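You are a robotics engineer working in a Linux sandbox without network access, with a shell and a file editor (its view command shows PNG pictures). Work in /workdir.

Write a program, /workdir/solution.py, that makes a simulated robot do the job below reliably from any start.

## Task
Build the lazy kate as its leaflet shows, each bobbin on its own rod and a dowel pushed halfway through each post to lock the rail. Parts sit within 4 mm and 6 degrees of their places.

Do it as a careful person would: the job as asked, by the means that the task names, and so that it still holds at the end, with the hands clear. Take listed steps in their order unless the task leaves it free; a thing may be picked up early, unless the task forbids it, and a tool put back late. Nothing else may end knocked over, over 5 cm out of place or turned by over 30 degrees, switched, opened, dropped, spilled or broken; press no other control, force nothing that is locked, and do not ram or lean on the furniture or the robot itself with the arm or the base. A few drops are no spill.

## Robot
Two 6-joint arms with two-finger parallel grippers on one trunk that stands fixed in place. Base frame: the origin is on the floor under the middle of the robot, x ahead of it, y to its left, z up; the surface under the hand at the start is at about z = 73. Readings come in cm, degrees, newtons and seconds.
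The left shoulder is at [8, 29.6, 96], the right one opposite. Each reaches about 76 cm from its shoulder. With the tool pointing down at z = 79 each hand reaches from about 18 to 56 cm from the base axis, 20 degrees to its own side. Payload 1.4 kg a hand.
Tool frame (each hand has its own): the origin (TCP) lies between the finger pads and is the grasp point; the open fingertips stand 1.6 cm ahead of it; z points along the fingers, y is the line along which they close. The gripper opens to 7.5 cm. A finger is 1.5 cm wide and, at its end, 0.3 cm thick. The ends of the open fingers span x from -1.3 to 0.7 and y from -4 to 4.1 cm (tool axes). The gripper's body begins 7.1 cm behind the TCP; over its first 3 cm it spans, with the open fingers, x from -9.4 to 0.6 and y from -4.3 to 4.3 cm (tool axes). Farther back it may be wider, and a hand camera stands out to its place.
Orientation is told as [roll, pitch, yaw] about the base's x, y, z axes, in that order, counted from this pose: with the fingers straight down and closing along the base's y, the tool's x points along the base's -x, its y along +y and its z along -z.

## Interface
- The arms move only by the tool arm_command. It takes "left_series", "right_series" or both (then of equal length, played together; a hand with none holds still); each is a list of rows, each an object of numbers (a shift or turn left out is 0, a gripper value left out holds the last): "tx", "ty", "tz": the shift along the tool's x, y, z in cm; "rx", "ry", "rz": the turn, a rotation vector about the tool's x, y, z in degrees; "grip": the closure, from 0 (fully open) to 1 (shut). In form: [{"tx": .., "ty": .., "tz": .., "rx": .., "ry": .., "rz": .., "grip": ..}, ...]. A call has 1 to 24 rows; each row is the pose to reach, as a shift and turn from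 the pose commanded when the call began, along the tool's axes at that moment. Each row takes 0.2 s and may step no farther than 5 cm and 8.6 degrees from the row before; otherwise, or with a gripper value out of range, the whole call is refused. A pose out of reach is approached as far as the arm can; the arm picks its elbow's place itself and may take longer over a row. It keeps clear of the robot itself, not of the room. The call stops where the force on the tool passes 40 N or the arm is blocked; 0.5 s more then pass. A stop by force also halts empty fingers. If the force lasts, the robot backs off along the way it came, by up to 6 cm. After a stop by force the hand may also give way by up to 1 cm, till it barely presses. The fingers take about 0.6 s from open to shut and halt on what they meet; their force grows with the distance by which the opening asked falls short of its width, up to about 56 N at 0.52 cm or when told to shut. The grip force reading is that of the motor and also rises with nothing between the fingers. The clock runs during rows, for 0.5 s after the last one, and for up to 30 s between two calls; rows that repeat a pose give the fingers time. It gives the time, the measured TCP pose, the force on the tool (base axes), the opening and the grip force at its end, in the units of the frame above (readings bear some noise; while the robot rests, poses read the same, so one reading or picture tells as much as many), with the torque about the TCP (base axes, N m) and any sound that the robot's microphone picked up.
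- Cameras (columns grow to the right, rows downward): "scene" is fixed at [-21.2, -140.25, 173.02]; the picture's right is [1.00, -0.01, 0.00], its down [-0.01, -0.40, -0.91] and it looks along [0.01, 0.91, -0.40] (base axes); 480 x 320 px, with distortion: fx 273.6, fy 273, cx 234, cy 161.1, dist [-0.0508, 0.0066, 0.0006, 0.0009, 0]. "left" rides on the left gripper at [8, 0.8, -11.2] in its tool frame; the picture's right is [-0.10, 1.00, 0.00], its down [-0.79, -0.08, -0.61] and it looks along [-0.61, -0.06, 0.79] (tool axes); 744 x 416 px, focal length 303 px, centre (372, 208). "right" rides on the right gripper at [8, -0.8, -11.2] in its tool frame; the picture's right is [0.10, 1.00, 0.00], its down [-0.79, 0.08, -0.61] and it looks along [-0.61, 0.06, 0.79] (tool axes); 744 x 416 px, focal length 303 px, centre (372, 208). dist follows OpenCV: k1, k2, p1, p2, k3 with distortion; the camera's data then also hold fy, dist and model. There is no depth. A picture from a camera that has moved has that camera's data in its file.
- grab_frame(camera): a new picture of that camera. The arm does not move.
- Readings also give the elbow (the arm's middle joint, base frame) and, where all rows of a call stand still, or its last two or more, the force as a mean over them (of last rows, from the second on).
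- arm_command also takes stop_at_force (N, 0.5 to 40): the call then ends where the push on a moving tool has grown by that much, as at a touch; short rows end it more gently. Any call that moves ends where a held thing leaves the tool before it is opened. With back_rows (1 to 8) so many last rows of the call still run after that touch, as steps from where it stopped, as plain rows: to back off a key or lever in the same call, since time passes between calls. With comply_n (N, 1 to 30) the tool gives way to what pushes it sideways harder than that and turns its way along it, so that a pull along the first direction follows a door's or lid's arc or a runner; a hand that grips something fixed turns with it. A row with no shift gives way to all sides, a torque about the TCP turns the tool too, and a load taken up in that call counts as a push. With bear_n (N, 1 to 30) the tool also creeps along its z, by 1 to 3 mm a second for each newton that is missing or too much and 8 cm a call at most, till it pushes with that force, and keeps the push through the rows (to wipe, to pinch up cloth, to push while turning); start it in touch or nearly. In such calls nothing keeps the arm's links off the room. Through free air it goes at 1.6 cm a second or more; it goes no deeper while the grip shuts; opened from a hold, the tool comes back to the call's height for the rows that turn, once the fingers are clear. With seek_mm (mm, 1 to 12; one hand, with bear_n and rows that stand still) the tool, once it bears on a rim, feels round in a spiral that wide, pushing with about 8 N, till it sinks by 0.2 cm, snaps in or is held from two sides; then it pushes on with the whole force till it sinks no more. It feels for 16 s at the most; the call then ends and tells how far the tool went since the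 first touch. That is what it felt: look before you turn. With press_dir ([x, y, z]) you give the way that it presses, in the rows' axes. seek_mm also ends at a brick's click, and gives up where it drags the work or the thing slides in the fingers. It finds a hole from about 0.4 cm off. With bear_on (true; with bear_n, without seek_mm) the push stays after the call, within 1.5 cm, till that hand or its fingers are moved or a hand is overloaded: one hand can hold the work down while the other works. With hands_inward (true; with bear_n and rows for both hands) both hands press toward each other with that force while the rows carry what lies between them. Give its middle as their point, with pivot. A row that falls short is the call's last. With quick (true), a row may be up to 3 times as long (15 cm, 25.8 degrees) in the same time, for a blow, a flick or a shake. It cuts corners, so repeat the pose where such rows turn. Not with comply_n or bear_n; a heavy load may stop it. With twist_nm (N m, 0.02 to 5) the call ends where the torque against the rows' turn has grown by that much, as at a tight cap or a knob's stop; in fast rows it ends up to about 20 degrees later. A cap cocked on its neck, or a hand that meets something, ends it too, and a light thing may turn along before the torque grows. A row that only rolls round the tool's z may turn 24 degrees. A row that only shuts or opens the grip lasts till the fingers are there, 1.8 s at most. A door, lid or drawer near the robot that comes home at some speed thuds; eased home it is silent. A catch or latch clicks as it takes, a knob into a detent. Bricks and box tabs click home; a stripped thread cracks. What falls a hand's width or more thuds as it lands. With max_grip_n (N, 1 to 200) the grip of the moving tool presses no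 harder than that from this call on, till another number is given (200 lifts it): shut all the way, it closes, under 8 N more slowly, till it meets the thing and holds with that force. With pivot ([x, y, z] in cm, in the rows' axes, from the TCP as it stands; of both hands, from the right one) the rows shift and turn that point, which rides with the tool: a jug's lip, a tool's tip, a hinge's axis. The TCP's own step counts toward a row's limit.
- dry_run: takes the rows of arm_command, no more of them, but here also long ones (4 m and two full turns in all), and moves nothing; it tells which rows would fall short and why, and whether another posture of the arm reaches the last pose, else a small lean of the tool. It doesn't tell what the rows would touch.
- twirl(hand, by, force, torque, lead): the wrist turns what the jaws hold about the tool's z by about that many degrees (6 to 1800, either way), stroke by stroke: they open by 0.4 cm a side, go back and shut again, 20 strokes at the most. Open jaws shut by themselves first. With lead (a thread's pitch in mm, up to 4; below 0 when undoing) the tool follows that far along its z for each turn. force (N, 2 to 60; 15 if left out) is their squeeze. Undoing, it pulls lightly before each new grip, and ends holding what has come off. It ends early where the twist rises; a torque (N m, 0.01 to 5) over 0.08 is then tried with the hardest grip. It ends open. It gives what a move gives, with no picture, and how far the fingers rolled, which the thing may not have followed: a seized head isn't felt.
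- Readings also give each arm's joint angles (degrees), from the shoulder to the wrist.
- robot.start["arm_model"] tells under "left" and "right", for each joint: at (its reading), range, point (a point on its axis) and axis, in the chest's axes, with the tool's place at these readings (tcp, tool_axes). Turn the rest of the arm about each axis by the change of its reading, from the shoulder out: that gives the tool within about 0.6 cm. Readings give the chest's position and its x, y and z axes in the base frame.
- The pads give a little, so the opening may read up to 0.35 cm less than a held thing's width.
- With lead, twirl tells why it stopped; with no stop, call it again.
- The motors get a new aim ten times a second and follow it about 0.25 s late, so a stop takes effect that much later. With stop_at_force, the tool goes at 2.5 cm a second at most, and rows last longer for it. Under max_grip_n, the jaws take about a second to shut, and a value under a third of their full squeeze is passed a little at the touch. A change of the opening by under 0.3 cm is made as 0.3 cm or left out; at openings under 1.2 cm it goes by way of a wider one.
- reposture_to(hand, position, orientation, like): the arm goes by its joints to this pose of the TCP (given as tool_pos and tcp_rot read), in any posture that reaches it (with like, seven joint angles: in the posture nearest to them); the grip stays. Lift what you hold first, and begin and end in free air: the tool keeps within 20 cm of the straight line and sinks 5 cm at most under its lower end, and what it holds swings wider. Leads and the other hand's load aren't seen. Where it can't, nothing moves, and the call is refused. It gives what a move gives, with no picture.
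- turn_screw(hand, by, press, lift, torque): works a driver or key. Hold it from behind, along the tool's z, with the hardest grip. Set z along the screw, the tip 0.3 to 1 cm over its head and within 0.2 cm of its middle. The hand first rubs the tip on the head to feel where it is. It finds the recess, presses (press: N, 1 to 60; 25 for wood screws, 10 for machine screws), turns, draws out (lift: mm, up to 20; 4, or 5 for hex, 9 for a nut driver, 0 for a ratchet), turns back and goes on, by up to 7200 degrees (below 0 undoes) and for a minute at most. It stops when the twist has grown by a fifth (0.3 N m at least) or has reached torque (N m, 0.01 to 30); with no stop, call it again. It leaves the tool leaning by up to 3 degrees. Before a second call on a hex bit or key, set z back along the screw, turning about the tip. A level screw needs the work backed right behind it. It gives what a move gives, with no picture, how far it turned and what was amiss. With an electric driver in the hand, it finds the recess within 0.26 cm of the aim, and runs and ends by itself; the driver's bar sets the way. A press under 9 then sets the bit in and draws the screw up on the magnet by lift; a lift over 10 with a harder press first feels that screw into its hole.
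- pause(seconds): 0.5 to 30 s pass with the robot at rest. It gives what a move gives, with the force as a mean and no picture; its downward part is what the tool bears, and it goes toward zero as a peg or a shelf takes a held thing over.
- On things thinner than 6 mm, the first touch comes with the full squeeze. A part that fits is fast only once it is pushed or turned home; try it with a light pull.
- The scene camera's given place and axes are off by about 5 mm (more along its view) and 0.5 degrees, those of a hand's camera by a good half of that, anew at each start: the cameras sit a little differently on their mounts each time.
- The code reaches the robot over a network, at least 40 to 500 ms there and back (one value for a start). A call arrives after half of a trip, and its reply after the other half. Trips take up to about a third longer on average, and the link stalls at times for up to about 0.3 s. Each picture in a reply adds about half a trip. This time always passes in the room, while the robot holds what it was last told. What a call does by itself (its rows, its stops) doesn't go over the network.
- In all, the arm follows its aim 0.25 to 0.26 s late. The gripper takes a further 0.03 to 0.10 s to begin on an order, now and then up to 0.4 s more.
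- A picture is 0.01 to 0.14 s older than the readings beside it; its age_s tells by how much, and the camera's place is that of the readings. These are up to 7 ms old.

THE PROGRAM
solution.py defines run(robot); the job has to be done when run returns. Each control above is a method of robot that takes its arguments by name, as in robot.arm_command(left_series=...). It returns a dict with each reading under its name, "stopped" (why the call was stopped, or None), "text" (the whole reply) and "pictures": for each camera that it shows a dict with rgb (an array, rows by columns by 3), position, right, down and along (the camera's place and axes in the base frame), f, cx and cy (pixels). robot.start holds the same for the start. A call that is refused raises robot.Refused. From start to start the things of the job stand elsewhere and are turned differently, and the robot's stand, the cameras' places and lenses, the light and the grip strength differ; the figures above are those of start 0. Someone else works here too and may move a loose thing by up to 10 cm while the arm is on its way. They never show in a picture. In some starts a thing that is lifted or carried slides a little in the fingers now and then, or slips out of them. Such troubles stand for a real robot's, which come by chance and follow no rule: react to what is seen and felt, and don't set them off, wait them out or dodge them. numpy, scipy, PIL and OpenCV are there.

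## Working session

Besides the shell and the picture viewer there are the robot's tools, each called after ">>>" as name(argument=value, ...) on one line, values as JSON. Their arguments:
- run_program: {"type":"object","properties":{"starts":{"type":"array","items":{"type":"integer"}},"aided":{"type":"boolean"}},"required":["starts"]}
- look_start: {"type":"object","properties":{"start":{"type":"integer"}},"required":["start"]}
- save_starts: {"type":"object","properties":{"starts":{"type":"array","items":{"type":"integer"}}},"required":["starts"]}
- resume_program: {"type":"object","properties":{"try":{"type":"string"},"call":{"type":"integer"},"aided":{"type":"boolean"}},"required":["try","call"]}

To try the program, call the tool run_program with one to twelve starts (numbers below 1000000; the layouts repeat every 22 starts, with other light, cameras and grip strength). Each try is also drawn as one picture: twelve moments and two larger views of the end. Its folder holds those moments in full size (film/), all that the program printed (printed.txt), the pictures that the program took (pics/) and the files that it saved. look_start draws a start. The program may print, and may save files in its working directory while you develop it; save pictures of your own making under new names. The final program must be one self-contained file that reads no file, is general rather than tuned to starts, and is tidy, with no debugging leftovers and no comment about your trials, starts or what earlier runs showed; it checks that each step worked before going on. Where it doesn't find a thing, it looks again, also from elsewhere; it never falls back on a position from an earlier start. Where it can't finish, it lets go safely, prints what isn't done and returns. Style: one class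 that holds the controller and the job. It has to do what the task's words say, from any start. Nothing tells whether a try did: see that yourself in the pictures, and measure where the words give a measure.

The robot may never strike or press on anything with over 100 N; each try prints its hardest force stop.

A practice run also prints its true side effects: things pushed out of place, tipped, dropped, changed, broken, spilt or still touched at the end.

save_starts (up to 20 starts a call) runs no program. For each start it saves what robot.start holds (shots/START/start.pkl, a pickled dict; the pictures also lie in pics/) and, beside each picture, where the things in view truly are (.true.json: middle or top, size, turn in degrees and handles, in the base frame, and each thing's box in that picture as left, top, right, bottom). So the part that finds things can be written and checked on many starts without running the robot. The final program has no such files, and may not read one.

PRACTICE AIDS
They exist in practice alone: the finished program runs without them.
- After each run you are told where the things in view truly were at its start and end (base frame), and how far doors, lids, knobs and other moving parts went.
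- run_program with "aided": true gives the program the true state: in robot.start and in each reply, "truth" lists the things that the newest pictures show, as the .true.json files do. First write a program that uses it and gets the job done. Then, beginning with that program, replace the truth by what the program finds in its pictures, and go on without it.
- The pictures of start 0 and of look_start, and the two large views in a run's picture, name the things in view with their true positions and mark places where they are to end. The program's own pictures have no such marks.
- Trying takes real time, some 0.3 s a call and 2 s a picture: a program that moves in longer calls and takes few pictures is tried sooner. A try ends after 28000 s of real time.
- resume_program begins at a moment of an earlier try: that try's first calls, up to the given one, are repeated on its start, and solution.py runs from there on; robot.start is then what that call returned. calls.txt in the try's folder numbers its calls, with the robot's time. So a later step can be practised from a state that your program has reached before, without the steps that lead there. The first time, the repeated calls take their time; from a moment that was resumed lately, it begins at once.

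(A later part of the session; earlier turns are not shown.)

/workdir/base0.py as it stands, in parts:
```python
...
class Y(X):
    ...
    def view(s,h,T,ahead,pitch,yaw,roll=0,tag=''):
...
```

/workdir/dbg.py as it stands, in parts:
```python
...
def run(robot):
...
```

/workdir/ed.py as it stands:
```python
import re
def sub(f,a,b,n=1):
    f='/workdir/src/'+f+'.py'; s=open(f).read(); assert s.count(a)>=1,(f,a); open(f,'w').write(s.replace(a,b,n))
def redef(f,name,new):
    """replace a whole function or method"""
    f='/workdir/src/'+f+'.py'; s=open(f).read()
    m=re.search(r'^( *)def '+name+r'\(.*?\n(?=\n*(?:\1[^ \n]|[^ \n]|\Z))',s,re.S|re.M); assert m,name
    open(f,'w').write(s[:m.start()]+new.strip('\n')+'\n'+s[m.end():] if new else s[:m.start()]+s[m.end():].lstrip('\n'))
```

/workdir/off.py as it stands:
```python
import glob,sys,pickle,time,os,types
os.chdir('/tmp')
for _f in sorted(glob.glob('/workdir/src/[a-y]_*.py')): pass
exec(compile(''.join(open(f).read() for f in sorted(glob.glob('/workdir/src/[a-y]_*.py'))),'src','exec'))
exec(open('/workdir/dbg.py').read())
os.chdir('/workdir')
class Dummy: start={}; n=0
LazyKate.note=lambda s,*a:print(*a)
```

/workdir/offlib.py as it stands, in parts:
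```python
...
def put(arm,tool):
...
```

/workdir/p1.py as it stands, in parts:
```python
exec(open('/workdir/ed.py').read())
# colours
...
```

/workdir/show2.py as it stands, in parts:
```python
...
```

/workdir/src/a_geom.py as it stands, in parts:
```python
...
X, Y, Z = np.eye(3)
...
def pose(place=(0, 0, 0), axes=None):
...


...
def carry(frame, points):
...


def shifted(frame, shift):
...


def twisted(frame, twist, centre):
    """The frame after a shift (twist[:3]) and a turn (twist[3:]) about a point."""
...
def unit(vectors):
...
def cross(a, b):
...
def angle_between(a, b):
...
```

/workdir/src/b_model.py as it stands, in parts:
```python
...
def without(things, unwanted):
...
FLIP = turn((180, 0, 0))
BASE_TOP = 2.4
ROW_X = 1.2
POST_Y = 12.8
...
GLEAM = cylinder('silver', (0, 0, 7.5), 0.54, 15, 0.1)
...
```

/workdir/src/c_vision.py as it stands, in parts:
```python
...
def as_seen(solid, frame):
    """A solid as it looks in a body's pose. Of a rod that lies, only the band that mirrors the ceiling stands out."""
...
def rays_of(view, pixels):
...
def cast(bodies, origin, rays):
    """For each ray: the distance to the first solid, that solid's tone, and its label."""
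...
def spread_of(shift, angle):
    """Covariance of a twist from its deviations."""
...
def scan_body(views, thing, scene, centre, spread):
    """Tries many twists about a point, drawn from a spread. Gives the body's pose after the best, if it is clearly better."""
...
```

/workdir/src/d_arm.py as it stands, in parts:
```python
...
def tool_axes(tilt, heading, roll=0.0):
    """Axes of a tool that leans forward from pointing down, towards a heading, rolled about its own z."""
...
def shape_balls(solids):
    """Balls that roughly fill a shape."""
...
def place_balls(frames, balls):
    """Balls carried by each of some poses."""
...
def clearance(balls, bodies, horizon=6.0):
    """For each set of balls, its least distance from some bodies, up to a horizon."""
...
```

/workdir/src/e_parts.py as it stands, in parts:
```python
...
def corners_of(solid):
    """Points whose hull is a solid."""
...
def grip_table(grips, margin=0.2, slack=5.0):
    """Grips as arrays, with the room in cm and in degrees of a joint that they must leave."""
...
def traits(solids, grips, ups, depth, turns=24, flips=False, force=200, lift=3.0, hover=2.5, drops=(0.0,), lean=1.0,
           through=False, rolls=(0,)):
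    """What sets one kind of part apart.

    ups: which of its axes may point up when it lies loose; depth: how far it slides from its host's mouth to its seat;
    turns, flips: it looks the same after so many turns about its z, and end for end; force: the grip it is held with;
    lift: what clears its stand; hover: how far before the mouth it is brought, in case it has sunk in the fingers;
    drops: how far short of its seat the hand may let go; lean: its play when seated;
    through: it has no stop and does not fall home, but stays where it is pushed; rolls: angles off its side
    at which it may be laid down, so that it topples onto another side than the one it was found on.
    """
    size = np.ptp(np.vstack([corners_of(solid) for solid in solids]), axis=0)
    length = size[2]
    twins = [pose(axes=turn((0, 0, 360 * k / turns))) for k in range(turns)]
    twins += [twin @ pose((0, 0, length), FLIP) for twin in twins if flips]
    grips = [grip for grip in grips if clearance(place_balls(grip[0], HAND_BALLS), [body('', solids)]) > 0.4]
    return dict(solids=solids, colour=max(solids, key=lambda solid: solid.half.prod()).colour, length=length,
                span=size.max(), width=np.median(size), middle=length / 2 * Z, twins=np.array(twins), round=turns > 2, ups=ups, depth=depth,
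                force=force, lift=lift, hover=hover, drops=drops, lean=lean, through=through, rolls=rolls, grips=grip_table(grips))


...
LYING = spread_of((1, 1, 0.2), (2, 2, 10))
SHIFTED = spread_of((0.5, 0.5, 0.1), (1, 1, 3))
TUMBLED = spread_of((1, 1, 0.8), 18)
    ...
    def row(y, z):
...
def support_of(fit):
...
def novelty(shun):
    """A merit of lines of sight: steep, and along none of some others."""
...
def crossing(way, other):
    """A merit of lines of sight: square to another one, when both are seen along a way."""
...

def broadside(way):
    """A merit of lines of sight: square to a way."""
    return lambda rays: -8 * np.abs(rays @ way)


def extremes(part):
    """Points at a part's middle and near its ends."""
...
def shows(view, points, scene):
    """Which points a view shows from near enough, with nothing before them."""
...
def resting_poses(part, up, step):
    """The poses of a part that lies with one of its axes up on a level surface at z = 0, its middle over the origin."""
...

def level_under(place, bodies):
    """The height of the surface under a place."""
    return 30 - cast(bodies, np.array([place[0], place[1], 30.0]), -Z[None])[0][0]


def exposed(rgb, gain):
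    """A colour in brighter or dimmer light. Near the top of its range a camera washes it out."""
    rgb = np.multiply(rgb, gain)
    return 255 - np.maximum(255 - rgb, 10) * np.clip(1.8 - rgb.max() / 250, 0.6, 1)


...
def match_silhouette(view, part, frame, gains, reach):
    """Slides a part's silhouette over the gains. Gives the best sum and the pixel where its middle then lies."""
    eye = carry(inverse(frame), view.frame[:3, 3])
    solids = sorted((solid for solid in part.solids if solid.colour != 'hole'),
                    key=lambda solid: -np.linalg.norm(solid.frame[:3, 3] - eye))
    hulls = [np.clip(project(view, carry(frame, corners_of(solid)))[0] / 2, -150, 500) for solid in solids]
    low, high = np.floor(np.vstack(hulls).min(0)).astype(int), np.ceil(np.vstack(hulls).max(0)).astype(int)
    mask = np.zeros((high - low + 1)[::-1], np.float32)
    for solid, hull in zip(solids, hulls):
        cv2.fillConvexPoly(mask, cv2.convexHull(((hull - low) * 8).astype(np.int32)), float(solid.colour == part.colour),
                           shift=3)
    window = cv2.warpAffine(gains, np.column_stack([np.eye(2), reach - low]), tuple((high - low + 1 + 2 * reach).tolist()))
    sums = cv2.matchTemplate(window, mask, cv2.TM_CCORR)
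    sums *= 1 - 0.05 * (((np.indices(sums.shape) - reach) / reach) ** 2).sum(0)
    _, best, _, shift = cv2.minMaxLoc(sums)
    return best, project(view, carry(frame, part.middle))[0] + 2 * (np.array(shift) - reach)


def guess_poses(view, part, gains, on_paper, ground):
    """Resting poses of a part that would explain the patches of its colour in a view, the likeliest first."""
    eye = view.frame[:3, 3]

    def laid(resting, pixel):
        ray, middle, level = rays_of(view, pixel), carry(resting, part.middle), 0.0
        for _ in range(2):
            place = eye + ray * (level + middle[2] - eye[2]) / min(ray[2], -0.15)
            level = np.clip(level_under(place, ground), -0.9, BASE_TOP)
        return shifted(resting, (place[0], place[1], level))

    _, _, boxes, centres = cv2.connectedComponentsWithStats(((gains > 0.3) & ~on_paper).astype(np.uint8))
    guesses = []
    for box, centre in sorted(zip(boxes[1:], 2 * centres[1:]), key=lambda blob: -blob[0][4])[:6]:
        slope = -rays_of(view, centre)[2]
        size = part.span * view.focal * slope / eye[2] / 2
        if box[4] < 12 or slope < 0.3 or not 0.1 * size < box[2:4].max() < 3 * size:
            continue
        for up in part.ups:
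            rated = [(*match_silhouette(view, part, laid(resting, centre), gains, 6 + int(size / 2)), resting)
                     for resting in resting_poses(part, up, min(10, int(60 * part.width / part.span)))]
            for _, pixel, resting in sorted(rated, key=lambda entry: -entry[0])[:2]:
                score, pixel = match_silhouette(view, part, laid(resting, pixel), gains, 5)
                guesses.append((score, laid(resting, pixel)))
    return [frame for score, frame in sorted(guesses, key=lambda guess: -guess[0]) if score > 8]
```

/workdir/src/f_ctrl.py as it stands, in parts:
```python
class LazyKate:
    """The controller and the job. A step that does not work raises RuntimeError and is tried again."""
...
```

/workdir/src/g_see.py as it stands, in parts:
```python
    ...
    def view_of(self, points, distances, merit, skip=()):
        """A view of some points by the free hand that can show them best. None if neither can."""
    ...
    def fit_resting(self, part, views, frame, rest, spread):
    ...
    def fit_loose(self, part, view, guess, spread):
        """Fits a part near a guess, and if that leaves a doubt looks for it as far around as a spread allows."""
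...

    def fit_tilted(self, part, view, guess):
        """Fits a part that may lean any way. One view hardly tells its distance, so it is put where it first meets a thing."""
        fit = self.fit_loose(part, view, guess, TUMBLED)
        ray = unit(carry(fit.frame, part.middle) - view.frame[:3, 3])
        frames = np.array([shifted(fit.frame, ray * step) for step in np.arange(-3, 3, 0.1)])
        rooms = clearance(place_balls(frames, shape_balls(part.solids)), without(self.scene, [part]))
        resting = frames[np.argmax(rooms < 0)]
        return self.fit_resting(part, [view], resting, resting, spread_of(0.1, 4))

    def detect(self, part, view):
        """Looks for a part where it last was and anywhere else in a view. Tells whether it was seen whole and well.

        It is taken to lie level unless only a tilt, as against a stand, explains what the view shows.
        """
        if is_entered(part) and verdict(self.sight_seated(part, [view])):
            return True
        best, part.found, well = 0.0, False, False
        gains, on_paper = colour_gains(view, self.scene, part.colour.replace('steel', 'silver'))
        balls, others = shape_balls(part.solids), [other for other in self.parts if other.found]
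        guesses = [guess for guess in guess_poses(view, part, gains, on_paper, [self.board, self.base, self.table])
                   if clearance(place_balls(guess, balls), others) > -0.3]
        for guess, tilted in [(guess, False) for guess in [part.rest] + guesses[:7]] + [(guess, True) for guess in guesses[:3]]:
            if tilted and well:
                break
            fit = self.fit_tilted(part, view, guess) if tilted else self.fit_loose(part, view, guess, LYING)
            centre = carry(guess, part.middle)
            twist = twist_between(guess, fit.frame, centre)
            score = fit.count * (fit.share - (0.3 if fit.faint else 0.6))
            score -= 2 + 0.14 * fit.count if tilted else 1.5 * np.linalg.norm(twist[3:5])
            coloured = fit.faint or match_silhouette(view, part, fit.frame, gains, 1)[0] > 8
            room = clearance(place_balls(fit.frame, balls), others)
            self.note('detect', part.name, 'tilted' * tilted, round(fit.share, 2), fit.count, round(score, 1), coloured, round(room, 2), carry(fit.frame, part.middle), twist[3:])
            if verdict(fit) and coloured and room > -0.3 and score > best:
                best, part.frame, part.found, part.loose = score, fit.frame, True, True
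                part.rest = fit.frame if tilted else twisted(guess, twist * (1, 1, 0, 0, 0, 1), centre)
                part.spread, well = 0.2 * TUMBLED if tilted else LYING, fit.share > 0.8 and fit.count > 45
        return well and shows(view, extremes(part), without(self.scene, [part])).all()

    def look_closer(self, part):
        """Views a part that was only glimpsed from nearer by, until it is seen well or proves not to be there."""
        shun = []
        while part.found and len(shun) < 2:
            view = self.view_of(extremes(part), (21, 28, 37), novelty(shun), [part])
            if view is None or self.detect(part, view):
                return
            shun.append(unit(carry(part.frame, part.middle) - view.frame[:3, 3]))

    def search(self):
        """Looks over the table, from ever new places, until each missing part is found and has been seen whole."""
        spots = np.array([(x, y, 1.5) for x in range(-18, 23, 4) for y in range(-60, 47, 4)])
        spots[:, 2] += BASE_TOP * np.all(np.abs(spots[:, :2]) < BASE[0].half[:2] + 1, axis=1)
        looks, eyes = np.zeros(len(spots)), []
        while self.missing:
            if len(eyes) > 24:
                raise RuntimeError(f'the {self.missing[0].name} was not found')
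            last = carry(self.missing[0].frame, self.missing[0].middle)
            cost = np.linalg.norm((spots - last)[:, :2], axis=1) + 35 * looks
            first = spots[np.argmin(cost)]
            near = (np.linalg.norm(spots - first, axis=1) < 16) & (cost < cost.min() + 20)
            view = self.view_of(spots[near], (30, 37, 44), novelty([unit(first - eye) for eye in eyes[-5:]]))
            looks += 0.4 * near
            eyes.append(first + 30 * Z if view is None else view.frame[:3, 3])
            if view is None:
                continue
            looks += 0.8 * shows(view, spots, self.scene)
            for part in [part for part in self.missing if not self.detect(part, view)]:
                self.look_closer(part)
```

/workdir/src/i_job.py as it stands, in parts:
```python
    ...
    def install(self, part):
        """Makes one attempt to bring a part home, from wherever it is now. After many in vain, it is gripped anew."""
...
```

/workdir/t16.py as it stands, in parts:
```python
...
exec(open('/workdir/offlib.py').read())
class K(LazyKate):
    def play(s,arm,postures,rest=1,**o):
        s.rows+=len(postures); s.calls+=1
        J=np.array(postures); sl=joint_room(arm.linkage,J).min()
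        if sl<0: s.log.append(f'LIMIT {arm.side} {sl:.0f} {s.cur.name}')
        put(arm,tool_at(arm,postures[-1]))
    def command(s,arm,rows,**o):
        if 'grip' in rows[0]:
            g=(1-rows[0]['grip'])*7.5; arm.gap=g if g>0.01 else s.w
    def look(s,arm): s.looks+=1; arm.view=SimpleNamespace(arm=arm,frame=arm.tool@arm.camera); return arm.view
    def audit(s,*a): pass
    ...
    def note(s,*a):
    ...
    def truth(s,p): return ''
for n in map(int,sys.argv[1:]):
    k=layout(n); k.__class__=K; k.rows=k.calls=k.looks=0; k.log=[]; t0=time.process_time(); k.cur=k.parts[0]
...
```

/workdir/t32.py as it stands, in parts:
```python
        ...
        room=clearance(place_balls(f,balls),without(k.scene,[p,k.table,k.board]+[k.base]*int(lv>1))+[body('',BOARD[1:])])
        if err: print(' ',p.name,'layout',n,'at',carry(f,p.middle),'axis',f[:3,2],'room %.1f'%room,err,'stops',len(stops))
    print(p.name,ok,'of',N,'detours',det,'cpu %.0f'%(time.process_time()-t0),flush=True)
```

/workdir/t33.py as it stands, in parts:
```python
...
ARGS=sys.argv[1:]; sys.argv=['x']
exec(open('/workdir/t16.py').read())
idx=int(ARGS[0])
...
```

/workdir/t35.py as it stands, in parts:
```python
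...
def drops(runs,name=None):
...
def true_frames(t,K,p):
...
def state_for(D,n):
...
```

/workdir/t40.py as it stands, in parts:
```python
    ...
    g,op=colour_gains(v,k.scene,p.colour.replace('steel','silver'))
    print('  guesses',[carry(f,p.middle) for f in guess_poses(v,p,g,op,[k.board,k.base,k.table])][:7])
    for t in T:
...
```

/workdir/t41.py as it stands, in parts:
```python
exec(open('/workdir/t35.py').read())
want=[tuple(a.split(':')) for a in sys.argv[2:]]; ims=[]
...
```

```bash
cd /workdir && cat > t42.py <<'E'
# kinematic feasibility with the true poses of dropped parts
import sys
ARGS=sys.argv[1:]; sys.argv=['x']
exec(open('/workdir/t35.py').read())
_t=open('/workdir/t16.py').read(); exec(_t[_t.index('class K('):_t.index('for n in map')])
for name in ARGS:
  ok=tot=0
  for D in drops(['027'],name):
    if not D.seen: print(D.run[-2:],D.idx,'never seen'); continue
    n,t=D.seen[min(1,len(D.seen)-1)]
    k,v=state_for(D,n); k.__class__=K; k.rows=k.calls=k.looks=0; k.log=[]; k.cur=k.nxt=p=k.parts[D.idx]
    for i,q in enumerate(k.parts):
        if i<D.idx and not q.seated or not q.found and q is not p: q.found=True; q.frame=q.rest=pose((0,0,-40)); q.loose=False
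    for a in k.arms: put(a,a.foot@pose((28,34*(1 if a is k.left else -1),102),tool_axes(15,-10*(1 if a is k.left else -1)))); a.gap=3
    balls=shape_balls(p.solids); F=true_frames(t,D.K,p); 
    f=max(F,key=lambda f:round(clearance(place_balls(f,balls),without(k.scene,[p])),1))
    p.frame=p.rest=f; p.loose=p.found=True; p.spread=LYING; stops=[]; p.attempts=0
    sd=k.set_down; k.set_down=lambda part,plan:(stops.append(1),sd(part,plan)); err=None
    for att in range(2):
        p.attempts+=1
        try: k.install(p); err=None; break
        except RuntimeError as e: err=str(e); p.found=True
    tot+=1; ok+=err is None
    print(D.run[-2:],D.idx,n,'at',carry(f,p.middle),'axis',f[:3,2],'room %.1f'%clearance(place_balls(f,balls),without(k.scene,[p])),err,'stops',len(stops),flush=True)
  print(name,ok,'of',tot)
E
(timeout 560 python t42.py rod > /tmp/a1.txt 2>&1 &) ; timeout 560 python t42.py post guide peg > /tmp/a2.txt 2>&1; sleep 5; cat /tmp/a1.txt /tmp/a2.txt
```

```text
45 2 233 at [ 1.6 12.6  2.8] axis [ 0.98 -0.21  0.  ] room 0.0 None stops 0
45 3 492 at [-4.7  6.7  2.8] axis [ 0.97 -0.24  0.  ] room 0.0 None stops 0
45 4 525 at [ 0.7 25.3  2.4] axis [1.   0.02 0.  ] room 0.0 None stops 0
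46 2 261 at [ 1.7 20.6  0.4] axis [ 0.96 -0.28  0.  ] room 0.0 None stops 0
46 3 304 at [-2.5 11.5  2.8] axis [ 0.9  -0.44  0.  ] room 0.0 None stops 0
46 4 352 at [-6.8 20.7  0.4] axis [-1.    0.03  0.  ] room 0.0 None stops 0
47 2 121 at [ 2.  22.9  0.4] axis [-1.    0.07  0.  ] room 0.0 None stops 0
47 3 164 at [-2.9 10.7  2.8] axis [ 1.   -0.09  0.  ] room 0.0 None stops 0
47 4 234 at [-10.5  15.4   1.7] axis [-0.84  0.51 -0.19] room -0.0 None stops 0
48 2 104 at [ 1.9 22.6  0.4] axis [ 0.99 -0.14  0.  ] room 0.0 None stops 0
48 3 178 at [ 0.4 19.7  0.4] axis [ 1.   -0.03  0.  ] room 0.0 None stops 0
48 4 418 at [11.7 15.2  0.4] axis [-0.79 -0.62  0.  ] room 0.0 None stops 0
49 2 136 at [ 3.8 17.   0.4] axis [-0.99  0.16  0.  ] room 0.0 None stops 1
49 3 220 at [ 1.2 25.6  2.4] axis [ 1.   -0.07  0.  ] room 0.0 None stops 0
49 4 481 at [18.8 35.9  0.4] axis [1.   0.09 0.  ] room 0.0 None stops 0
50 2 117 at [2.6 8.5 2.8] axis [ 0.91 -0.41  0.  ] room 0.0 None stops 1
50 3 191 at [ 5.4 27.7  0.4] axis [ 0.47 -0.88  0.  ] room 0.0 None stops 0
50 4 226 at [ 5.  28.8  1.8] axis [ 0.84 -0.53  0.09] room -0.5 None stops 0
51 2 120 at [ 4.2 23.2  0.4] axis [ 0.99 -0.14  0.  ] room -0.0 None stops 1
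51 3 332 at [ 2.4 15.1  2.8] axis [ 1.   -0.03  0.  ] room 0.0 None stops 0
51 4 374 at [17.8 23.   0.4] axis [0.95 0.33 0.  ] room 0.0 None stops 0
52 2 209 at [ 6.1 20.1  0.4] axis [ 0.85 -0.53  0.  ] room 0.0 None stops 1
52 3 257 at [ 1.  25.6  2.4] axis [ 1.   -0.09  0.  ] room 0.0 None stops 0
52 4 325 at [16.3 15.4  0.4] axis [ 0.24 -0.97  0.  ] room 0.0 None stops 1
53 2 110 at [ 1.2 17.2  0.4] axis [ 0.97 -0.22  0.  ] room -0.0 None stops 0
53 3 377 at [ 0.7 22.   0.4] axis [1.   0.02 0.  ] room 0.0 None stops 0
53 4 439 at [0.5 7.3 9.9] axis [ 0.04 -0.04  1.  ] room -0.0 None stops 0
54 2 121 at [ 2.2 10.1  2.8] axis [ 0.98 -0.21  0.  ] room 0.0 None stops 1
54 3 297 at [ 0.6 20.7  0.4] axis [ 0.99 -0.12  0.  ] room 0.0 None stops 0
54 4 366 at [ 2.3 37.6  0.4] axis [ 0.84 -0.54  0.  ] room 0.0 None stops 0
55 2 179 at [ 4.2 22.5  0.4] axis [-0.97  0.22  0.  ] room 0.0 None stops 1
55 3 270 at [ 0.  19.2  0.4] axis [1.   0.05 0.  ] room 0.0 None stops 0
55 4 461 at [19.3 22.9  0.4] axis [ 1.   -0.03  0.  ] room 0.0 None stops 0
56 2 123 at [ 5.6 12.6  6.8] axis [-0.43  0.07  0.9 ] room -0.3 no hand can get at the rod stops 0
56 3 166 at [-0.1 19.2  0.4] axis [1. 0. 0.] room 0.0 None stops 0
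56 4 290 at [-6.5  6.9  2.7] axis [-1.   -0.03 -0.05] room -0.0 None stops 0
rod 35 of 36
45 1 72 at [-6.6 16.7  2.3] axis [-0.78 -0.61  0.14] room 0.0 None stops 0
46 0 36 at [12.  13.4  3.5] axis [-1.    0.02  0.05] room 0.1 None stops 1
46 1 132 at [ 1.4 17.5  8.2] axis [0. 0. 1.] room -0.0 None stops 0
47 1 65 at [ 6.2 25.8  1.4] axis [-0.99 -0.14  0.  ] room -1.3 no hand can get at the post stops 0
49 0 43 at [13.5 13.   3.3] axis [0.95 0.   0.33] room 0.1 no hand can get at the post stops 0
49 1 112 at [10.4 17.3  1.2] axis [ 1.   -0.02  0.  ] room 0.0 no hand can get at the post stops 0
50 0 36 at [-3.3 -0.8  3.6] axis [-0.98 -0.19  0.  ] room 0.0 None stops 0
51 1 67 at [-10.3  18.2   1.4] axis [-0.09  1.    0.  ] room -1.1 None stops 0
52 0 37 at [12.8  3.1  1.2] axis [0.6 0.8 0. ] room 0.0 None stops 1
52 1 119 at [-10.1  26.7   1.6] axis [ 1.   -0.07  0.  ] room 0.4 None stops 0
53 0 43 at [9.4 5.6 1.2] axis [ 0.1  -0.99  0.  ] room 0.0 None stops 0
53 1 never seen
54 0 38 at [  5.  -12.3   3.8] axis [-0.41 -0.91  0.  ] room 0.2 None stops 1
55 0 37 at [  2.1 -11.2  10.6] axis [ 0.09 -0.    1.  ] room 0.0 None stops 0
56 1 72 at [ 0.9 30.1  8.2] axis [0. 0. 1.] room -0.0 None stops 0
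post 11 of 14
45 15 782 at [  1.6 -22.5   0.9] axis [0.99 0.12 0.  ] room 0.2 None stops 1
46 15 749 at [  8.3 -11.5   0.9] axis [ 0.39 -0.92 -0.07] room 0.1 None stops 0
47 15 568 at [  5.4 -26.8   4.2] axis [0. 0. 1.] room -0.0 None stops 0
48 15 732 at [-10.6  -4.6   0.7] axis [0.12 0.99 0.  ] room 0.0 None stops 1
49 15 788 at [-7.4 -7.4  2.2] axis [-0.86  0.08 -0.5 ] room 0.0 None stops 1
50 15 575 at [  7.6 -23.7   4.2] axis [0.05 0.   1.  ] room -0.0 None stops 0
51 15 815 at [  9.1 -30.1   4.2] axis [0. 0. 1.] room -0.0 None stops 0
52 15 801 at [  5.1 -29.7   0.7] axis [1. 0. 0.] room 0.0 None stops 1
53 15 671 at [ 1.7 -5.5  3.1] axis [-0.16 -0.99  0.  ] room 0.0 no hand can get at the guide stops 0
54 15 1053 at [-10.7  -6.3   0.7] axis [0.97 0.24 0.  ] room 0.0 None stops 1
55 15 642 at [  1.2 -25.1   0.7] axis [1. 0. 0.] room 0.0 None stops 1
56 15 639 at [  7.7 -40.3   1.6] axis [-0.34 -0.85 -0.41] room 0.1 None stops 1
guide 11 of 12
45 14 726 at [ 12.3 -19.2   2.3] axis [0. 0. 1.] room -0.1 None stops 0
46 14 698 at [ 12.7 -16.9   0.9] axis [-0.5  -0.84  0.21] room 0.0 None stops 0
47 14 537 at [ -6.9 -14.9   0.9] axis [-0.55  0.81  0.21] room 0.0 None stops 1
48 14 never seen
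49 14 723 at [1.6 5.9 4.7] axis [0. 0. 1.] room -0.0 None stops 0
50 14 513 at [-4.6  2.2  3.3] axis [0.97 0.15 0.21] room 0.1 None stops 1
51 14 760 at [-4.9  9.3  4.7] axis [0. 0. 1.] room -0.1 None stops 0
52 14 745 at [-1.1  7.4  4.7] axis [0. 0. 1.] room -0.0 None stops 0
53 14 600 at [-10.   -2.1   2.3] axis [0. 0. 1.] room -0.1 None stops 0
54 14 907 at [ 0.8  3.  17.1] axis [0. 0. 1.] room -0.1 None stops 0
55 14 586 at [-10.3  -6.8   0.9] axis [-0.89  0.41  0.21] room 0.0 None stops 0
56 14 552 at [-10.2   6.    2.3] axis [0. 0. 1.] room -0.1 None stops 0
peg 11 of 11
```

```bash
cd /workdir && cat > /tmp/e2.py <<'E'
exec(open('/workdir/ed.py').read())
redef('e_parts','guess_poses','''
def guess_poses(view, part, gains, on_paper, ground):
    """Resting poses of a part that would explain the patches of its colour in a view, the likeliest first."""
    eye = view.frame[:3, 3]

    def laid(resting, pixel, level):
        ray = rays_of(view, pixel)
        place = eye + ray * (level + carry(resting, part.middle)[2] - eye[2]) / min(ray[2], -0.15)
        return shifted(resting, (place[0], place[1], level))

    def level_under(frame):
        depth = cast(ground, np.r_[carry(frame, part.middle)[:2], 30.0], -Z[None])[0][0]
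        return round(float(np.clip(30 - depth, TABLE_TOP, BASE_TOP)), 2)

    _, _, boxes, centres = cv2.connectedComponentsWithStats(((gains > 0.3) & ~on_paper).astype(np.uint8))
    guesses = []
    for box, centre in sorted(zip(boxes[1:], 2 * centres[1:]), key=lambda blob: -blob[0][4])[:6]:
        slope = -rays_of(view, centre)[2]
        size = part.span * view.focal * slope / eye[2] / 2
        if box[4] < 12 or slope < 0.3 or not 0.1 * size < box[2:4].max() < 3 * size:
            continue
        for up in part.ups:
            restings = resting_poses(part, up, min(10, int(60 * part.width / part.span)))
            for level in {level_under(laid(restings[0], centre, level)) for level in (0, BASE_TOP)}:
                rated = [(*match_silhouette(view, part, laid(resting, centre, level), gains, 6 + int(size / 2)), resting)
                         for resting in restings]
                for _, pixel, resting in sorted(rated, key=lambda entry: -entry[0])[:2]:
                    under = level_under(laid(resting, pixel, level))
                    score, pixel = match_silhouette(view, part, laid(resting, pixel, under), gains, 5)
                    guesses.append((score, laid(resting, pixel, under)))
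    return [frame for score, frame in sorted(guesses, key=lambda guess: -guess[0]) if score > 8]
''')
redef('e_parts','level_under','')
sub('b_model',"BASE_TOP = 2.4\n","BASE_TOP, TABLE_TOP = 2.4, -0.9\n")
sub('e_parts',"carry(frame, corners_of(solid)))[0] / 2, -150","carry(frame, corners_of(as_seen(solid, frame))))[0] / 2, -150")
E
python /tmp/e2.py; grep -n "level_under" src/*.py t*.py | head; cat >> offlib.py <<'E'
def level_under(place,bodies): return 30 - cast(bodies, np.array([place[0], place[1], 30.0]), -Z[None])[0][0]
E
(timeout 560 python t38.py rod 0 > /tmp/a1.txt 2>&1 &) ; timeout 560 python t38.py rod 1 > /tmp/a2.txt 2>&1; sleep 20; cat /tmp/a1.txt /tmp/a2.txt
```

```text
src/e_parts.py:334:    def level_under(frame):
src/e_parts.py:347:            for level in {level_under(laid(restings[0], centre, level)) for level in (0, BASE_TOP)}:
src/e_parts.py:351:                    under = level_under(laid(resting, pixel, level))
t32.py:16:            R=resting_poses(p,up,5); f=R[rng.integers(len(R))]; lv=level_under(at,[k.board,k.base,k.table])
45 | 228:v1.0 W0.2/0.2 | 230:v0.0 - | 233:v0.3 - | 235:v0.8 0.1/0.2 | 237:v0.0 -
45 | 524:v1.0 0.1/0.1 | 525:v1.0 0.1/0.1 | 527:v1.0 W0.1/0.1 | 531:v1.0 0.6/6.4 | 533:v1.0 2.5/7.4
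46 | 302:v0.9 0.1/0.1 | 304:v1.0 0.2/0.4 | 306:v0.1 - | 309:v0.8 W0.2/0.2 | 311:v0.8 0.2/0.2
47 | 119:v0.8 0.3/0.4 | 121:v0.0 - | 123:v0.0 14.0/21.9 | 124:v0.0 14.4/23.4 | 126:v0.0 -
47 | 232:v1.0 - | 234:v1.0 0.1/0.2 | 237:v1.0 0.3/1.4 | 240:v1.0 - | 242:v0.7 -
48 | 176:v0.7 0.0/0.1 | 178:v0.1 - | 181:v0.8 0.2/0.5 | 183:v0.0 - | 185:v0.0 -
49 | 134:v0.8 0.2/0.3 | 136:v0.9 - | 138:v0.9 - | 141:v0.7 - | 143:v0.8 -
49 | 479:v0.2 - | 481:v0.0 - | 483:v0.5 - | 486:v0.7 0.1/0.1 | 488:v1.0 W0.2/0.3
50 | 189:v0.9 0.2/0.4 | 191:v0.1 - | 193:v0.0 - | 195:v0.4 0.1/0.2 | 197:v0.0 -
51 | 118:v0.6 0.1/0.2 | 120:v0.4 - | 122:v0.0 - | 124:v0.0 - | 126:v0.3 -
51 | 372:v1.0 0.1/0.2 | 374:v1.0 W0.2/0.2 | 376:v1.0 W0.0/0.1 | 379:v0.7 - | 381:v0.7 -
52 | 255:v1.0 W0.0/0.2 | 257:v0.4 - | 259:v0.8 0.2/0.2 | 262:v0.9 - | 264:v0.9 -
53 | 108:v0.8 0.1/0.2 | 110:v1.0 0.2/0.2 | 112:v0.9 W0.1/0.3 | 114:v0.6 0.1/0.3 | 116:v0.6 0.2/0.4
53 | 438:v0.6 1.1/21.1 | 439:v1.0 W0.2/0.4 | 441:v0.6 - | 442:v1.0 W0.2/0.4 | 444:v0.4 -
54 | 295:v0.7 0.1/0.2 | 297:v0.8 0.1/0.1 | 299:v1.0 W0.1/0.1 | 301:v0.8 - | 303:v0.5 0.7/0.7
55 | 177:v0.6 - | 179:v0.9 0.1/0.2 | 181:v1.0 W0.1/0.1 | 183:v1.0 W0.1/0.4 | 185:v0.6 0.1/0.2
55 | 459:v1.0 W0.0/0.0 | 461:v0.9 0.4/0.8 | 463:v1.0 - | 466:v0.7 - | 468:v1.0 W0.1/0.3
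56 | 164:v0.7 0.1/0.2 | 166:v1.0 W0.1/0.3 | 168:v0.9 19.7/20.6 | 170:v0.9 0.2/0.4 | 173:v0.0 -
Counter({'good': 29, 'none': 22, 'goodW': 16, 'miss': 16, 'false': 3, 'depth': 2, 'part': 2})
45 | 490:v1.0 - | 492:v1.0 W0.1/0.2 | 494:v0.4 0.1/0.3 | 496:v1.0 W0.2/0.2 | 498:v0.9 0.2/0.4
46 | 259:v0.7 0.1/0.2 | 261:v0.2 0.1/0.2 | 263:v0.5 0.2/0.2 | 265:v1.0 W0.2/0.3 | 267:v0.1 -
46 | 350:v1.0 0.1/0.2 | 352:v0.7 0.2/0.2 | 355:v0.7 0.1/0.1 | 358:v0.6 0.0/0.1 | 360:v0.9 0.2/0.3
47 | 162:v0.9 0.8/1.2 | 164:v1.0 W0.2/0.2 | 166:v0.7 0.1/0.1 | 168:v0.5 0.3/0.4 | 170:v0.5 0.9/0.9
48 | 102:v0.7 0.0/0.1 | 104:v1.0 W0.1/0.1 | 107:v1.0 W0.1/0.1 | 110:v1.0 0.2/0.2 | 112:v1.0 0.2/0.3
48 | 416:v0.8 0.1/0.1 | 418:v0.9 0.2/0.4 | 420:v0.9 0.2/0.5 | 423:v0.3 - | 425:v0.7 0.1/0.4
49 | 218:v0.8 0.1/0.3 | 220:v0.5 - | 222:v0.5 - | 225:v0.4 - | 227:v0.3 -
50 | 115:v1.0 W0.1/0.1 | 117:v0.0 - | 119:v0.6 - | 121:v0.2 - | 123:v1.0 W0.1/0.2
50 | 224:v1.0 W0.1/2.0 | 226:v0.6 - | 228:v0.0 - | 230:v0.7 0.0/0.1 | 234:v0.8 -
51 | 330:v1.0 W0.0/0.1 | 332:v0.2 2.5/2.5 | 334:v0.7 0.1/0.2 | 336:v1.0 0.3/0.3 | 338:v1.0 W0.0/0.1
52 | 207:v1.0 W0.1/0.3 | 209:v0.0 14.5/20.1 | 212:v0.9 0.1/0.1 | 214:v0.8 1.7/1.8 | 216:v0.9 0.1/0.1
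52 | 323:v1.0 0.1/3.4 | 325:v1.0 0.5/2.9 | 327:v1.0 0.4/0.7 | 329:v1.0 W0.1/0.1 | 332:v0.6 7.2/7.3
53 | 373:v1.0 W0.0/0.1 | 375:v0.4 - | 377:v1.0 0.1/0.1 | 379:v0.8 0.2/0.4 | 381:v0.9 0.2/0.4
54 | 119:v1.0 3.1/4.4 | 121:v0.4 0.7/0.7 | 123:v0.8 0.1/0.1 | 125:v0.2 - | 127:v0.5 0.1/0.1
54 | 366:v0.7 0.1/0.1 | 368:v0.0 - | 370:v0.0 - | 374:v0.0 - | 376:v0.0 -
55 | 268:v1.0 0.1/0.3 | 270:v0.2 - | 272:v0.0 W13.4/18.8 | 274:v1.0 0.1/0.1 | 276:v1.0 W0.0/0.1
56 | 121:v0.0 - | 123:v0.0 - | 125:v0.0 2.4/12.7 | 127:v0.8 1.7/14.7 | 129:v0.8 2.6/20.8
56 | 288:v1.0 W0.1/0.3 | 290:v0.9 0.2/0.2 | 292:v0.8 0.8/13.4 | 294:v0.8 - | 296:v0.4 -
Counter({'good': 37, 'none': 19, 'goodW': 15, 'part': 7, 'miss': 5, 'depth': 4, 'depthW': 1, 'false': 1, 'falseW': 1})
```

```bash
cd /workdir && cat > /tmp/e3.py <<'E'
exec(open('/workdir/ed.py').read())
sub('e_parts',"span=size.max(), width=np.median(size), middle=length / 2 * Z, twins=np.array(twins), round=turns > 2, ups=ups, depth=depth,\n                force=force, lift=lift, hover=hover, drops=drops, lean=lean, through=through, rolls=rolls, grips=grip_table(grips))",
"span=size.max(), width=np.median(size), axis=np.eye(3)[size.argmax()], middle=length / 2 * Z,\n                twins=np.array(twins), round=turns > 2, ups=ups, depth=depth, force=force, lift=lift, hover=hover,\n                drops=drops, lean=lean, through=through, rolls=rolls, grips=grip_table(grips))")
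sub('e_parts',"SHIFTED =","LEVEL = spread_of((0.5, 0.5, 0.04), (0.4, 0.4, 5))\nPROPPED = spread_of(0.2, 3)\nSHIFTED =")
sub('e_parts','''def broadside(way):''','''def parallax(way, shun):
    """A merit of lines of sight that tell how far off a thing is that lies along a way, beside the last of some others."""
    return lambda rays: novelty(shun)(rays) + 0.7 * crossing(way, shun[-1])(rays)


def broadside(way):''')
sub('e_parts','''def exposed(''','''def levelled(part, frame):
    """The pose nearest to a given one in which a part lies level."""
    ups = ((frame @ part.twins)[:, :3, :3] @ np.transpose(part.ups)).transpose(0, 2, 1).reshape(-1, 3)
    tilt = Rotation.align_vectors([Z], [ups[np.argmax(ups[:, 2])]])[0].as_rotvec(degrees=True)
    return twisted(frame, np.r_[0, 0, 0, tilt], carry(frame, part.middle))


def landed(part, frame, way, reach, things):
    """The pose in which a part first meets a thing as it passes through a given one along a way."""
    frames = np.array([shifted(frame, way * step) for step in np.linspace(-reach, reach, 61)])
    return frames[np.argmax(clearance(place_balls(frames, shape_balls(part.solids)), without(things, [part])) < 0)]


def blind_spread(part, view):
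    """The spread of the twists of a part that hardly change how it looks in a view."""
    ray, way = unit(carry(part.frame, part.middle) - view.frame[:3, 3]), part.frame[:3, :3] @ part.axis
    twists = np.zeros((4, 6))
    twists[:2, :3], twists[2:, 3:] = (2.5 * ray, 0.08 * part.span * way), (15 * unit(cross(ray, way)), 12 * (not part.round) * way)
    return twists.T @ twists + spread_of(0.1, 1)


def exposed(''')
redef('g_see','fit_tilted','''
    def fit_tilted(self, part, view, guess):
        """Fits a part that may lean any way. One view hardly tells its distance, so it is put where it first meets a thing."""
        frame = self.fit_loose(part, view, guess, TUMBLED).frame
        resting = landed(part, frame, unit(carry(frame, part.middle) - view.frame[:3, 3]), 3, self.scene)
        return self.fit_resting(part, [view], resting, resting, spread_of(0.1, 4))
''')
sub('g_see',"return well and shows(view","return well and not part.attempts and shows(view")
sub('g_see','''Tells whether it was seen whole and well.

        It is taken to lie level unless only a tilt, as against a stand, explains what the view shows.''','''Tells whether that leaves no doubt.

        It is taken to lie level unless only a tilt, as against a stand, explains what the view shows.
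        A part that a hand has been at may have fallen onto anything, so one view is not enough for it.''')
redef('g_see','look_closer','''
    def pin_down(self, part, views):
        """Finds at what height and tilt a part lies that the first of two views shows. Tells whether both agree on it."""
        scanned = scan_body(views, part, self.scene, carry(part.frame, part.middle), blind_spread(part, views[0]))
        free = max((self.fit_resting(part, views, start, start, TUMBLED) for start in (part.frame, scanned) if start is not None),
                   key=support_of)
        resting = landed(part, levelled(part, free.frame), -Z, 1, self.scene)
        level = self.fit_resting(part, views, resting, resting, LEVEL)
        frame, spread = (level.frame, LEVEL) if support_of(level) > 0.85 * support_of(free) else (free.frame, PROPPED)
        fits = [self.fit_resting(part, [view], frame, frame, spread_of(0.05, 0.3)) for view in views]
        self.note('pin', part.name, spread is LEVEL, round(support_of(free)), round(support_of(level)), [(round(fit.share, 2), fit.count) for fit in fits], carry(frame, part.middle), frame[:3, 2])
        agreed = all(map(is_clear, fits))
        if agreed:
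            part.frame, part.rest, part.spread = frame, frame, spread
        return agreed

    def look_closer(self, part, view):
        """Views a part from nearer by and from other sides, until there is no doubt about it or it proves not to be there."""
        shun = []
        while part.found and len(shun) < 3:
            shun.append(unit(carry(part.frame, part.middle) - view.frame[:3, 3]))
            merit = parallax(part.frame[:3, :3] @ part.axis, shun) if part.attempts else novelty(shun[1:])
            last, view = view, self.view_of(extremes(part), (21, 28, 37), merit, [part])
            if view is None or part.attempts and self.pin_down(part, [last, view]) or self.detect(part, view):
                return
''')
sub('g_see',"self.look_closer(part)","self.look_closer(part, view)")
E
python /tmp/e3.py
cat > t43.py <<'E'
# two-view pin_down on recorded views: t43.py name half
exec(open('/workdir/t35.py').read())
LOG=[]; LazyKate.note=lambda s,*a:LOG.append(a)
from collections import Counter
st=Counter(); name=sys.argv[1]
for j,D in enumerate(drops(['027'],name)):
    if j%2!=int(sys.argv[2]): continue
    ns=[s['n'] for s in D.S if D.n0+3<s['n']<min(D.n1,D.first)][:9]; V=[]
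    if not D.seen: continue
    t=D.seen[min(1,len(D.seen)-1)][1]; c=np.array(t['centre'])-D.K
    for n in ns:
        k,v=state_for(D,n); p=k.parts[D.idx]; p.found=False
        tf=true_frames(t,D.K,p)[0]
        V.append((n,v,shows(v,carry(tf,np.linspace(0,p.length,10)[:,None]*Z),k.scene).mean()))
    out=[]; done=0
    for n,v,vis in V:
        if vis<.5 or done>=2: continue
        ray=unit(c-v.frame[:3,3])
        O=[(w.frame[:3,3],m,w) for m,w,vs in V if m!=n and vs>.75 and angle_between(ray,c-w.frame[:3,3])>22]
        if not O: continue
        eye,m,w=max(O,key=lambda o:crossing(tf[:3,2],ray)(unit(c-o[0])[None])[0]-np.linalg.norm(c-o[0])/8)
        k,_=state_for(D,n); v.arm=w.arm=_.arm; p=k.parts[D.idx]; p.found=False; p.frame=p.rest=pose((0,0,60)); k.detect(p,v)
        if not p.found: continue
        done+=1; e0=np.linalg.norm(carry(p.frame,p.middle)-c); LOG.clear(); ok=k.pin_down(p,[v,w]); a=LOG[-1]
        e=a[6]-c; st[('ok' if ok else 'no')+('good' if np.linalg.norm(e)<.6 else 'bad')]+=1
        print(D.run[-2:],D.idx,n,m,'tilt',t['tilt'],'e0 %.1f'%e0,ok,'level' if a[2] else 'free',a[3:6],'err',e,'axisz %.2f'%a[7][2],flush=True)
print(st)
E
(timeout 560 python t43.py rod 0 > /tmp/a1.txt 2>&1 &) ; timeout 560 python t43.py rod 1 > /tmp/a2.txt 2>&1; sleep 20; cat /tmp/a1.txt /tmp/a2.txt
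```

```text
45 2 228 235 tilt 90 e0 0.2 True level (87, 90, [(0.89, 83), (0.86, 70)]) err [ 0.23 -0.04  0.12] axisz 0.00
45 2 235 228 tilt 90 e0 0.2 True level (85, 87, [(0.9, 68), (0.82, 85)]) err [-0.11  0.04  0.12] axisz 0.00
45 4 524 533 tilt 90 e0 19.4 False level (50, 53, [(0.86, 66), (0.5, 76)]) err [ -5.35 -18.68   0.39] axisz 0.00
45 4 525 533 tilt 90 e0 19.4 False level (44, 52, [(0.89, 66), (0.51, 76)]) err [ -5.35 -18.69   0.4 ] axisz 0.00
46 3 302 309 tilt 90 e0 10.4 False level (51, 51, [(0.99, 76), (0.0, 0)]) err [ 4.28  9.2  -2.42] axisz 0.00
46 3 304 309 tilt 90 e0 0.4 True level (100, 102, [(0.84, 88), (0.88, 89)]) err [ 0.16 -0.08  0.07] axisz 0.01
47 2 119 128 tilt 90 e0 0.4 True level (77, 78, [(0.75, 65), (0.93, 76)]) err [0.09 0.06 0.07] axisz -0.01
47 2 128 135 tilt 90 e0 0.3 False level (71, 72, [(0.93, 76), (0.61, 72)]) err [0.1  0.03 0.1 ] axisz -0.00
47 4 234 237 tilt 101 e0 9.1 False level (61, 64, [(0.59, 108), (0.71, 70)]) err [ 7.73 -4.73  1.12] axisz -0.00
47 4 237 234 tilt 101 e0 1.4 False free (92, 18, [(0.65, 113), (0.59, 115)]) err [ 0.14 -0.01  0.17] axisz 0.19
48 3 176 181 tilt 90 e0 0.1 True level (84, 94, [(0.99, 73), (0.84, 75)]) err [0.08 0.08 0.08] axisz -0.00
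49 2 134 143 tilt 90 e0 0.3 False free (51, 21, [(0.68, 75), (0.51, 117)]) err [-0.2  -0.01  0.6 ] axisz -0.05
49 4 486 492 tilt 90 e0 0.1 True level (91, 99, [(0.95, 75), (1.0, 75)]) err [0.08 0.11 0.07] axisz 0.00
49 4 488 492 tilt 90 e0 0.3 True level (103, 103, [(1.0, 72), (1.0, 75)]) err [0.09 0.12 0.09] axisz 0.00
50 3 201 189 tilt 90 e0 0.7 True level (86, 81, [(0.78, 51), (0.94, 85)]) err [0.16 0.02 0.04] axisz -0.00
50 3 203 189 tilt 90 e0 0.2 True level (88, 88, [(0.84, 64), (0.93, 85)]) err [0.1  0.1  0.04] axisz 0.00
51 4 372 374 tilt 90 e0 13.8 True level (92, 94, [(0.9, 60), (0.82, 113)]) err [-13.75   0.18   0.02] axisz -0.00
51 4 374 372 tilt 90 e0 13.8 True level (92, 94, [(0.82, 113), (0.88, 60)]) err [-13.75   0.18   0.02] axisz -0.00
52 3 255 264 tilt 90 e0 0.2 False free (57, 48, [(0.84, 82), (0.46, 113)]) err [-0.17  0.15  0.27] axisz -0.01
53 2 108 112 tilt 90 e0 0.2 True level (86, 88, [(0.91, 76), (0.87, 75)]) err [0.03 0.1  0.04] axisz -0.00
53 2 110 112 tilt 90 e0 0.2 False level (75, 78, [(0.7, 99), (0.89, 75)]) err [ 0.17  0.09 -0.01] axisz -0.01
53 4 438 439 tilt 3 e0 21.1 False free (5, -6, [(0.64, 42), (0.02, 47)]) err [ 15.71 -10.76  -9.43] axisz 0.07
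54 3 295 299 tilt 90 e0 0.2 True level (95, 99, [(0.96, 70), (0.83, 99)]) err [-0.1   0.06  0.13] axisz 0.00
54 3 299 313 tilt 90 e0 0.1 True level (65, 82, [(0.85, 99), (0.71, 69)]) err [-0.06  0.02  0.09] axisz 0.00
55 2 179 183 tilt 90 e0 0.2 True level (82, 81, [(0.79, 72), (0.98, 63)]) err [0.04 0.03 0.05] axisz -0.01
55 2 181 179 tilt 90 e0 0.1 True level (91, 86, [(0.85, 102), (0.72, 71)]) err [0.14 0.01 0.02] axisz -0.01
55 4 461 474 tilt 90 e0 0.8 False level (70, 66, [(0.52, 87), (0.85, 82)]) err [ 0.    0.01 -0.01] axisz 0.01
55 4 471 474 tilt 90 e0 19.6 False level (89, 90, [(0.65, 51), (0.93, 113)]) err [-19.49  -3.67   0.1 ] axisz -0.01
56 3 164 170 tilt 90 e0 0.2 True level (88, 85, [(0.99, 72), (0.95, 62)]) err [0.08 0.04 0.03] axisz 0.00
56 3 166 170 tilt 90 e0 0.3 True level (91, 86, [(0.94, 71), (0.94, 62)]) err [ 0.23  0.1  -0.02] axisz 0.00
Counter({'okgood': 16, 'nobad': 7, 'nogood': 5, 'okbad': 2})
45 3 492 498 tilt 90 e0 0.2 True level (81, 83, [(0.9, 72), (0.82, 67)]) err [ 0.   -0.01  0.16] axisz 0.01
45 3 496 490 tilt 90 e0 8.8 True level (99, 101, [(0.84, 74), (0.88, 108)]) err [6.36 5.87 0.1 ] axisz -0.00
46 2 259 270 tilt 90 e0 0.2 True level (93, 94, [(1.0, 70), (0.96, 70)]) err [-0.06  0.06  0.07] axisz -0.00
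46 2 263 273 tilt 90 e0 0.2 True level (100, 97, [(0.73, 64), (0.95, 106)]) err [-0.11  0.05  0.11] axisz -0.00
46 4 350 365 tilt 90 e0 0.2 True free (90, 76, [(0.98, 59), (0.94, 78)]) err [-0.13  0.04 -0.03] axisz 0.02
46 4 352 365 tilt 90 e0 0.2 True free (76, 31, [(0.78, 65), (0.87, 82)]) err [0.18 0.01 0.15] axisz -0.01
47 3 166 162 tilt 90 e0 13.4 True level (81, 80, [(0.83, 54), (0.99, 73)]) err [ 4.92 12.27 -2.33] axisz 0.00
47 3 170 162 tilt 90 e0 0.9 False level (63, 56, [(0.71, 73), (0.68, 80)]) err [ 0.86 -0.07  0.05] axisz 0.00
48 2 102 104 tilt 90 e0 0.1 True level (108, 105, [(0.83, 71), (0.96, 104)]) err [0.02 0.07 0.01] axisz -0.00
48 2 104 107 tilt 90 e0 0.1 True level (130, 136, [(0.97, 104), (0.89, 109)]) err [0.01 0.06 0.03] axisz -0.00
50 2 115 125 tilt 90 e0 0.1 True level (107, 110, [(0.99, 85), (0.79, 113)]) err [0.2 0.  0. ] axisz -0.01
50 2 123 125 tilt 90 e0 0.2 True level (113, 113, [(0.93, 98), (0.8, 113)]) err [ 0.2   0.01 -0.02] axisz 0.00
50 4 230 224 tilt 85 e0 1.8 False free (61, 14, [(0.82, 65), (0.68, 62)]) err [ 0.81 -0.86 -1.31] axisz -0.02
51 3 330 336 tilt 90 e0 8.6 False level (63, 64, [(0.94, 80), (0.56, 50)]) err [ 1.74  8.03 -2.29] axisz 0.00
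51 3 334 330 tilt 90 e0 0.2 True level (55, 60, [(0.71, 58), (0.72, 80)]) err [-0.22 -0.06  0.1 ] axisz 0.00
52 2 207 212 tilt 90 e0 0.3 True level (107, 107, [(0.94, 84), (1.0, 75)]) err [-0.03 -0.    0.12] axisz -0.00
52 2 212 207 tilt 90 e0 0.1 True level (106, 107, [(1.0, 75), (0.94, 84)]) err [-0.02 -0.01  0.11] axisz -0.00
52 4 327 329 tilt 90 e0 0.7 True free (72, 19, [(0.71, 79), (0.98, 58)]) err [ 0.4  -0.08 -0.28] axisz -0.04
52 4 329 327 tilt 90 e0 0.1 False free (72, 21, [(1.0, 58), (0.7, 80)]) err [ 0.41 -0.09 -0.28] axisz -0.04
53 3 373 381 tilt 90 e0 0.1 True level (102, 101, [(0.98, 82), (0.89, 81)]) err [-0.12  0.07  0.08] axisz 0.00
53 3 377 389 tilt 90 e0 4.7 False level (54, 61, [(0.68, 113), (0.53, 81)]) err [ 0.7  -4.69 -0.06] axisz 0.00
54 2 119 123 tilt 90 e0 4.4 False level (46, 43, [(0.69, 81), (0.47, 70)]) err [-4.    0.77  0.05] axisz -0.00
54 2 123 119 tilt 90 e0 0.1 False level (63, 64, [(0.68, 93), (0.68, 82)]) err [ 0.01 -0.08  0.1 ] axisz 0.00
55 3 274 268 tilt 90 e0 0.1 True level (96, 96, [(1.0, 60), (1.0, 77)]) err [-0.14  0.04  0.06] axisz -0.00
56 4 292 288 tilt 93 e0 18.9 False free (18, -1, [(0.73, 56), (0.0, 67)]) err [18.28 -4.16 -2.52] axisz -0.02
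56 4 304 290 tilt 93 e0 13.4 False level (37, 36, [(0.8, 65), (0.39, 23)]) err [ 4.77 12.39 -2.34] axisz 0.00
Counter({'okgood': 15, 'nobad': 7, 'okbad': 2, 'nogood': 2})
```

```bash
cd /workdir && cat > t44.py <<'E'
exec(open('/workdir/t35.py').read())
LazyKate.note=lambda s,*a:0
R=[]
for D in drops(['027'],'rod'):
    if not D.seen: continue
    t=D.seen[min(1,len(D.seen)-1)][1]; c=np.array(t['centre'])-D.K
    if not 70<t['tilt']<110: continue
    for s in D.S:
        if not D.n0+3<s['n']<D.n1: continue
        tt=[x for x in s['truth'] or [] if 'steel' in x['name'] and np.linalg.norm(np.array(x['centre'])-t['centre'])<.3]
        d=np.linalg.norm(s['frame'][:3,3]-c)
        if not tt or (d>24 and np.random.rand()<.7): continue
        k,v=state_for(D,s['n']); p=k.parts[D.idx]; p.found=False
        f=max(true_frames(tt[0],D.K,p),key=lambda f:round(clearance(place_balls(f,shape_balls(p.solids)),k.scene),1)); row=[d]
        for w in (.46,.54,.62,.70):
            GLEAM.half[:2]=w/2; fit=k.fit_resting(p,[v],f,f,LEVEL); row.append(fit.share)
        if fit.count>30: R.append(row)
R=np.array(R)
for a,b in ((0,17),(17,21),(21,27),(27,35),(35,60)):
    m=(R[:,0]>=a)&(R[:,0]<b)
    if m.any(): print(a,b,m.sum(),'min',R[m,1:].min(0),'p10',np.percentile(R[m,1:],10,axis=0),'med',np.median(R[m,1:],0))
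E
timeout 560 python t44.py
```

```text
0 17 33 min [0.07 0.06 0.1  0.06] p10 [0.3  0.36 0.47 0.59] med [0.44 0.47 0.54 0.8 ]
17 21 27 min [0.07 0.06 0.07 0.07] p10 [0.29 0.41 0.48 0.49] med [0.42 0.52 0.74 0.77]
21 27 37 min [0.13 0.14 0.11 0.1 ] p10 [0.31 0.41 0.52 0.53] med [0.51 0.62 0.74 0.84]
27 35 35 min [0.42 0.54 0.68 0.47] p10 [0.49 0.62 0.72 0.58] med [0.58 0.78 0.85 0.83]
35 60 45 min [0.57 0.48 0.31 0.3 ] p10 [0.63 0.77 0.6  0.49] med [0.94 0.94 0.93 0.7 ]
```

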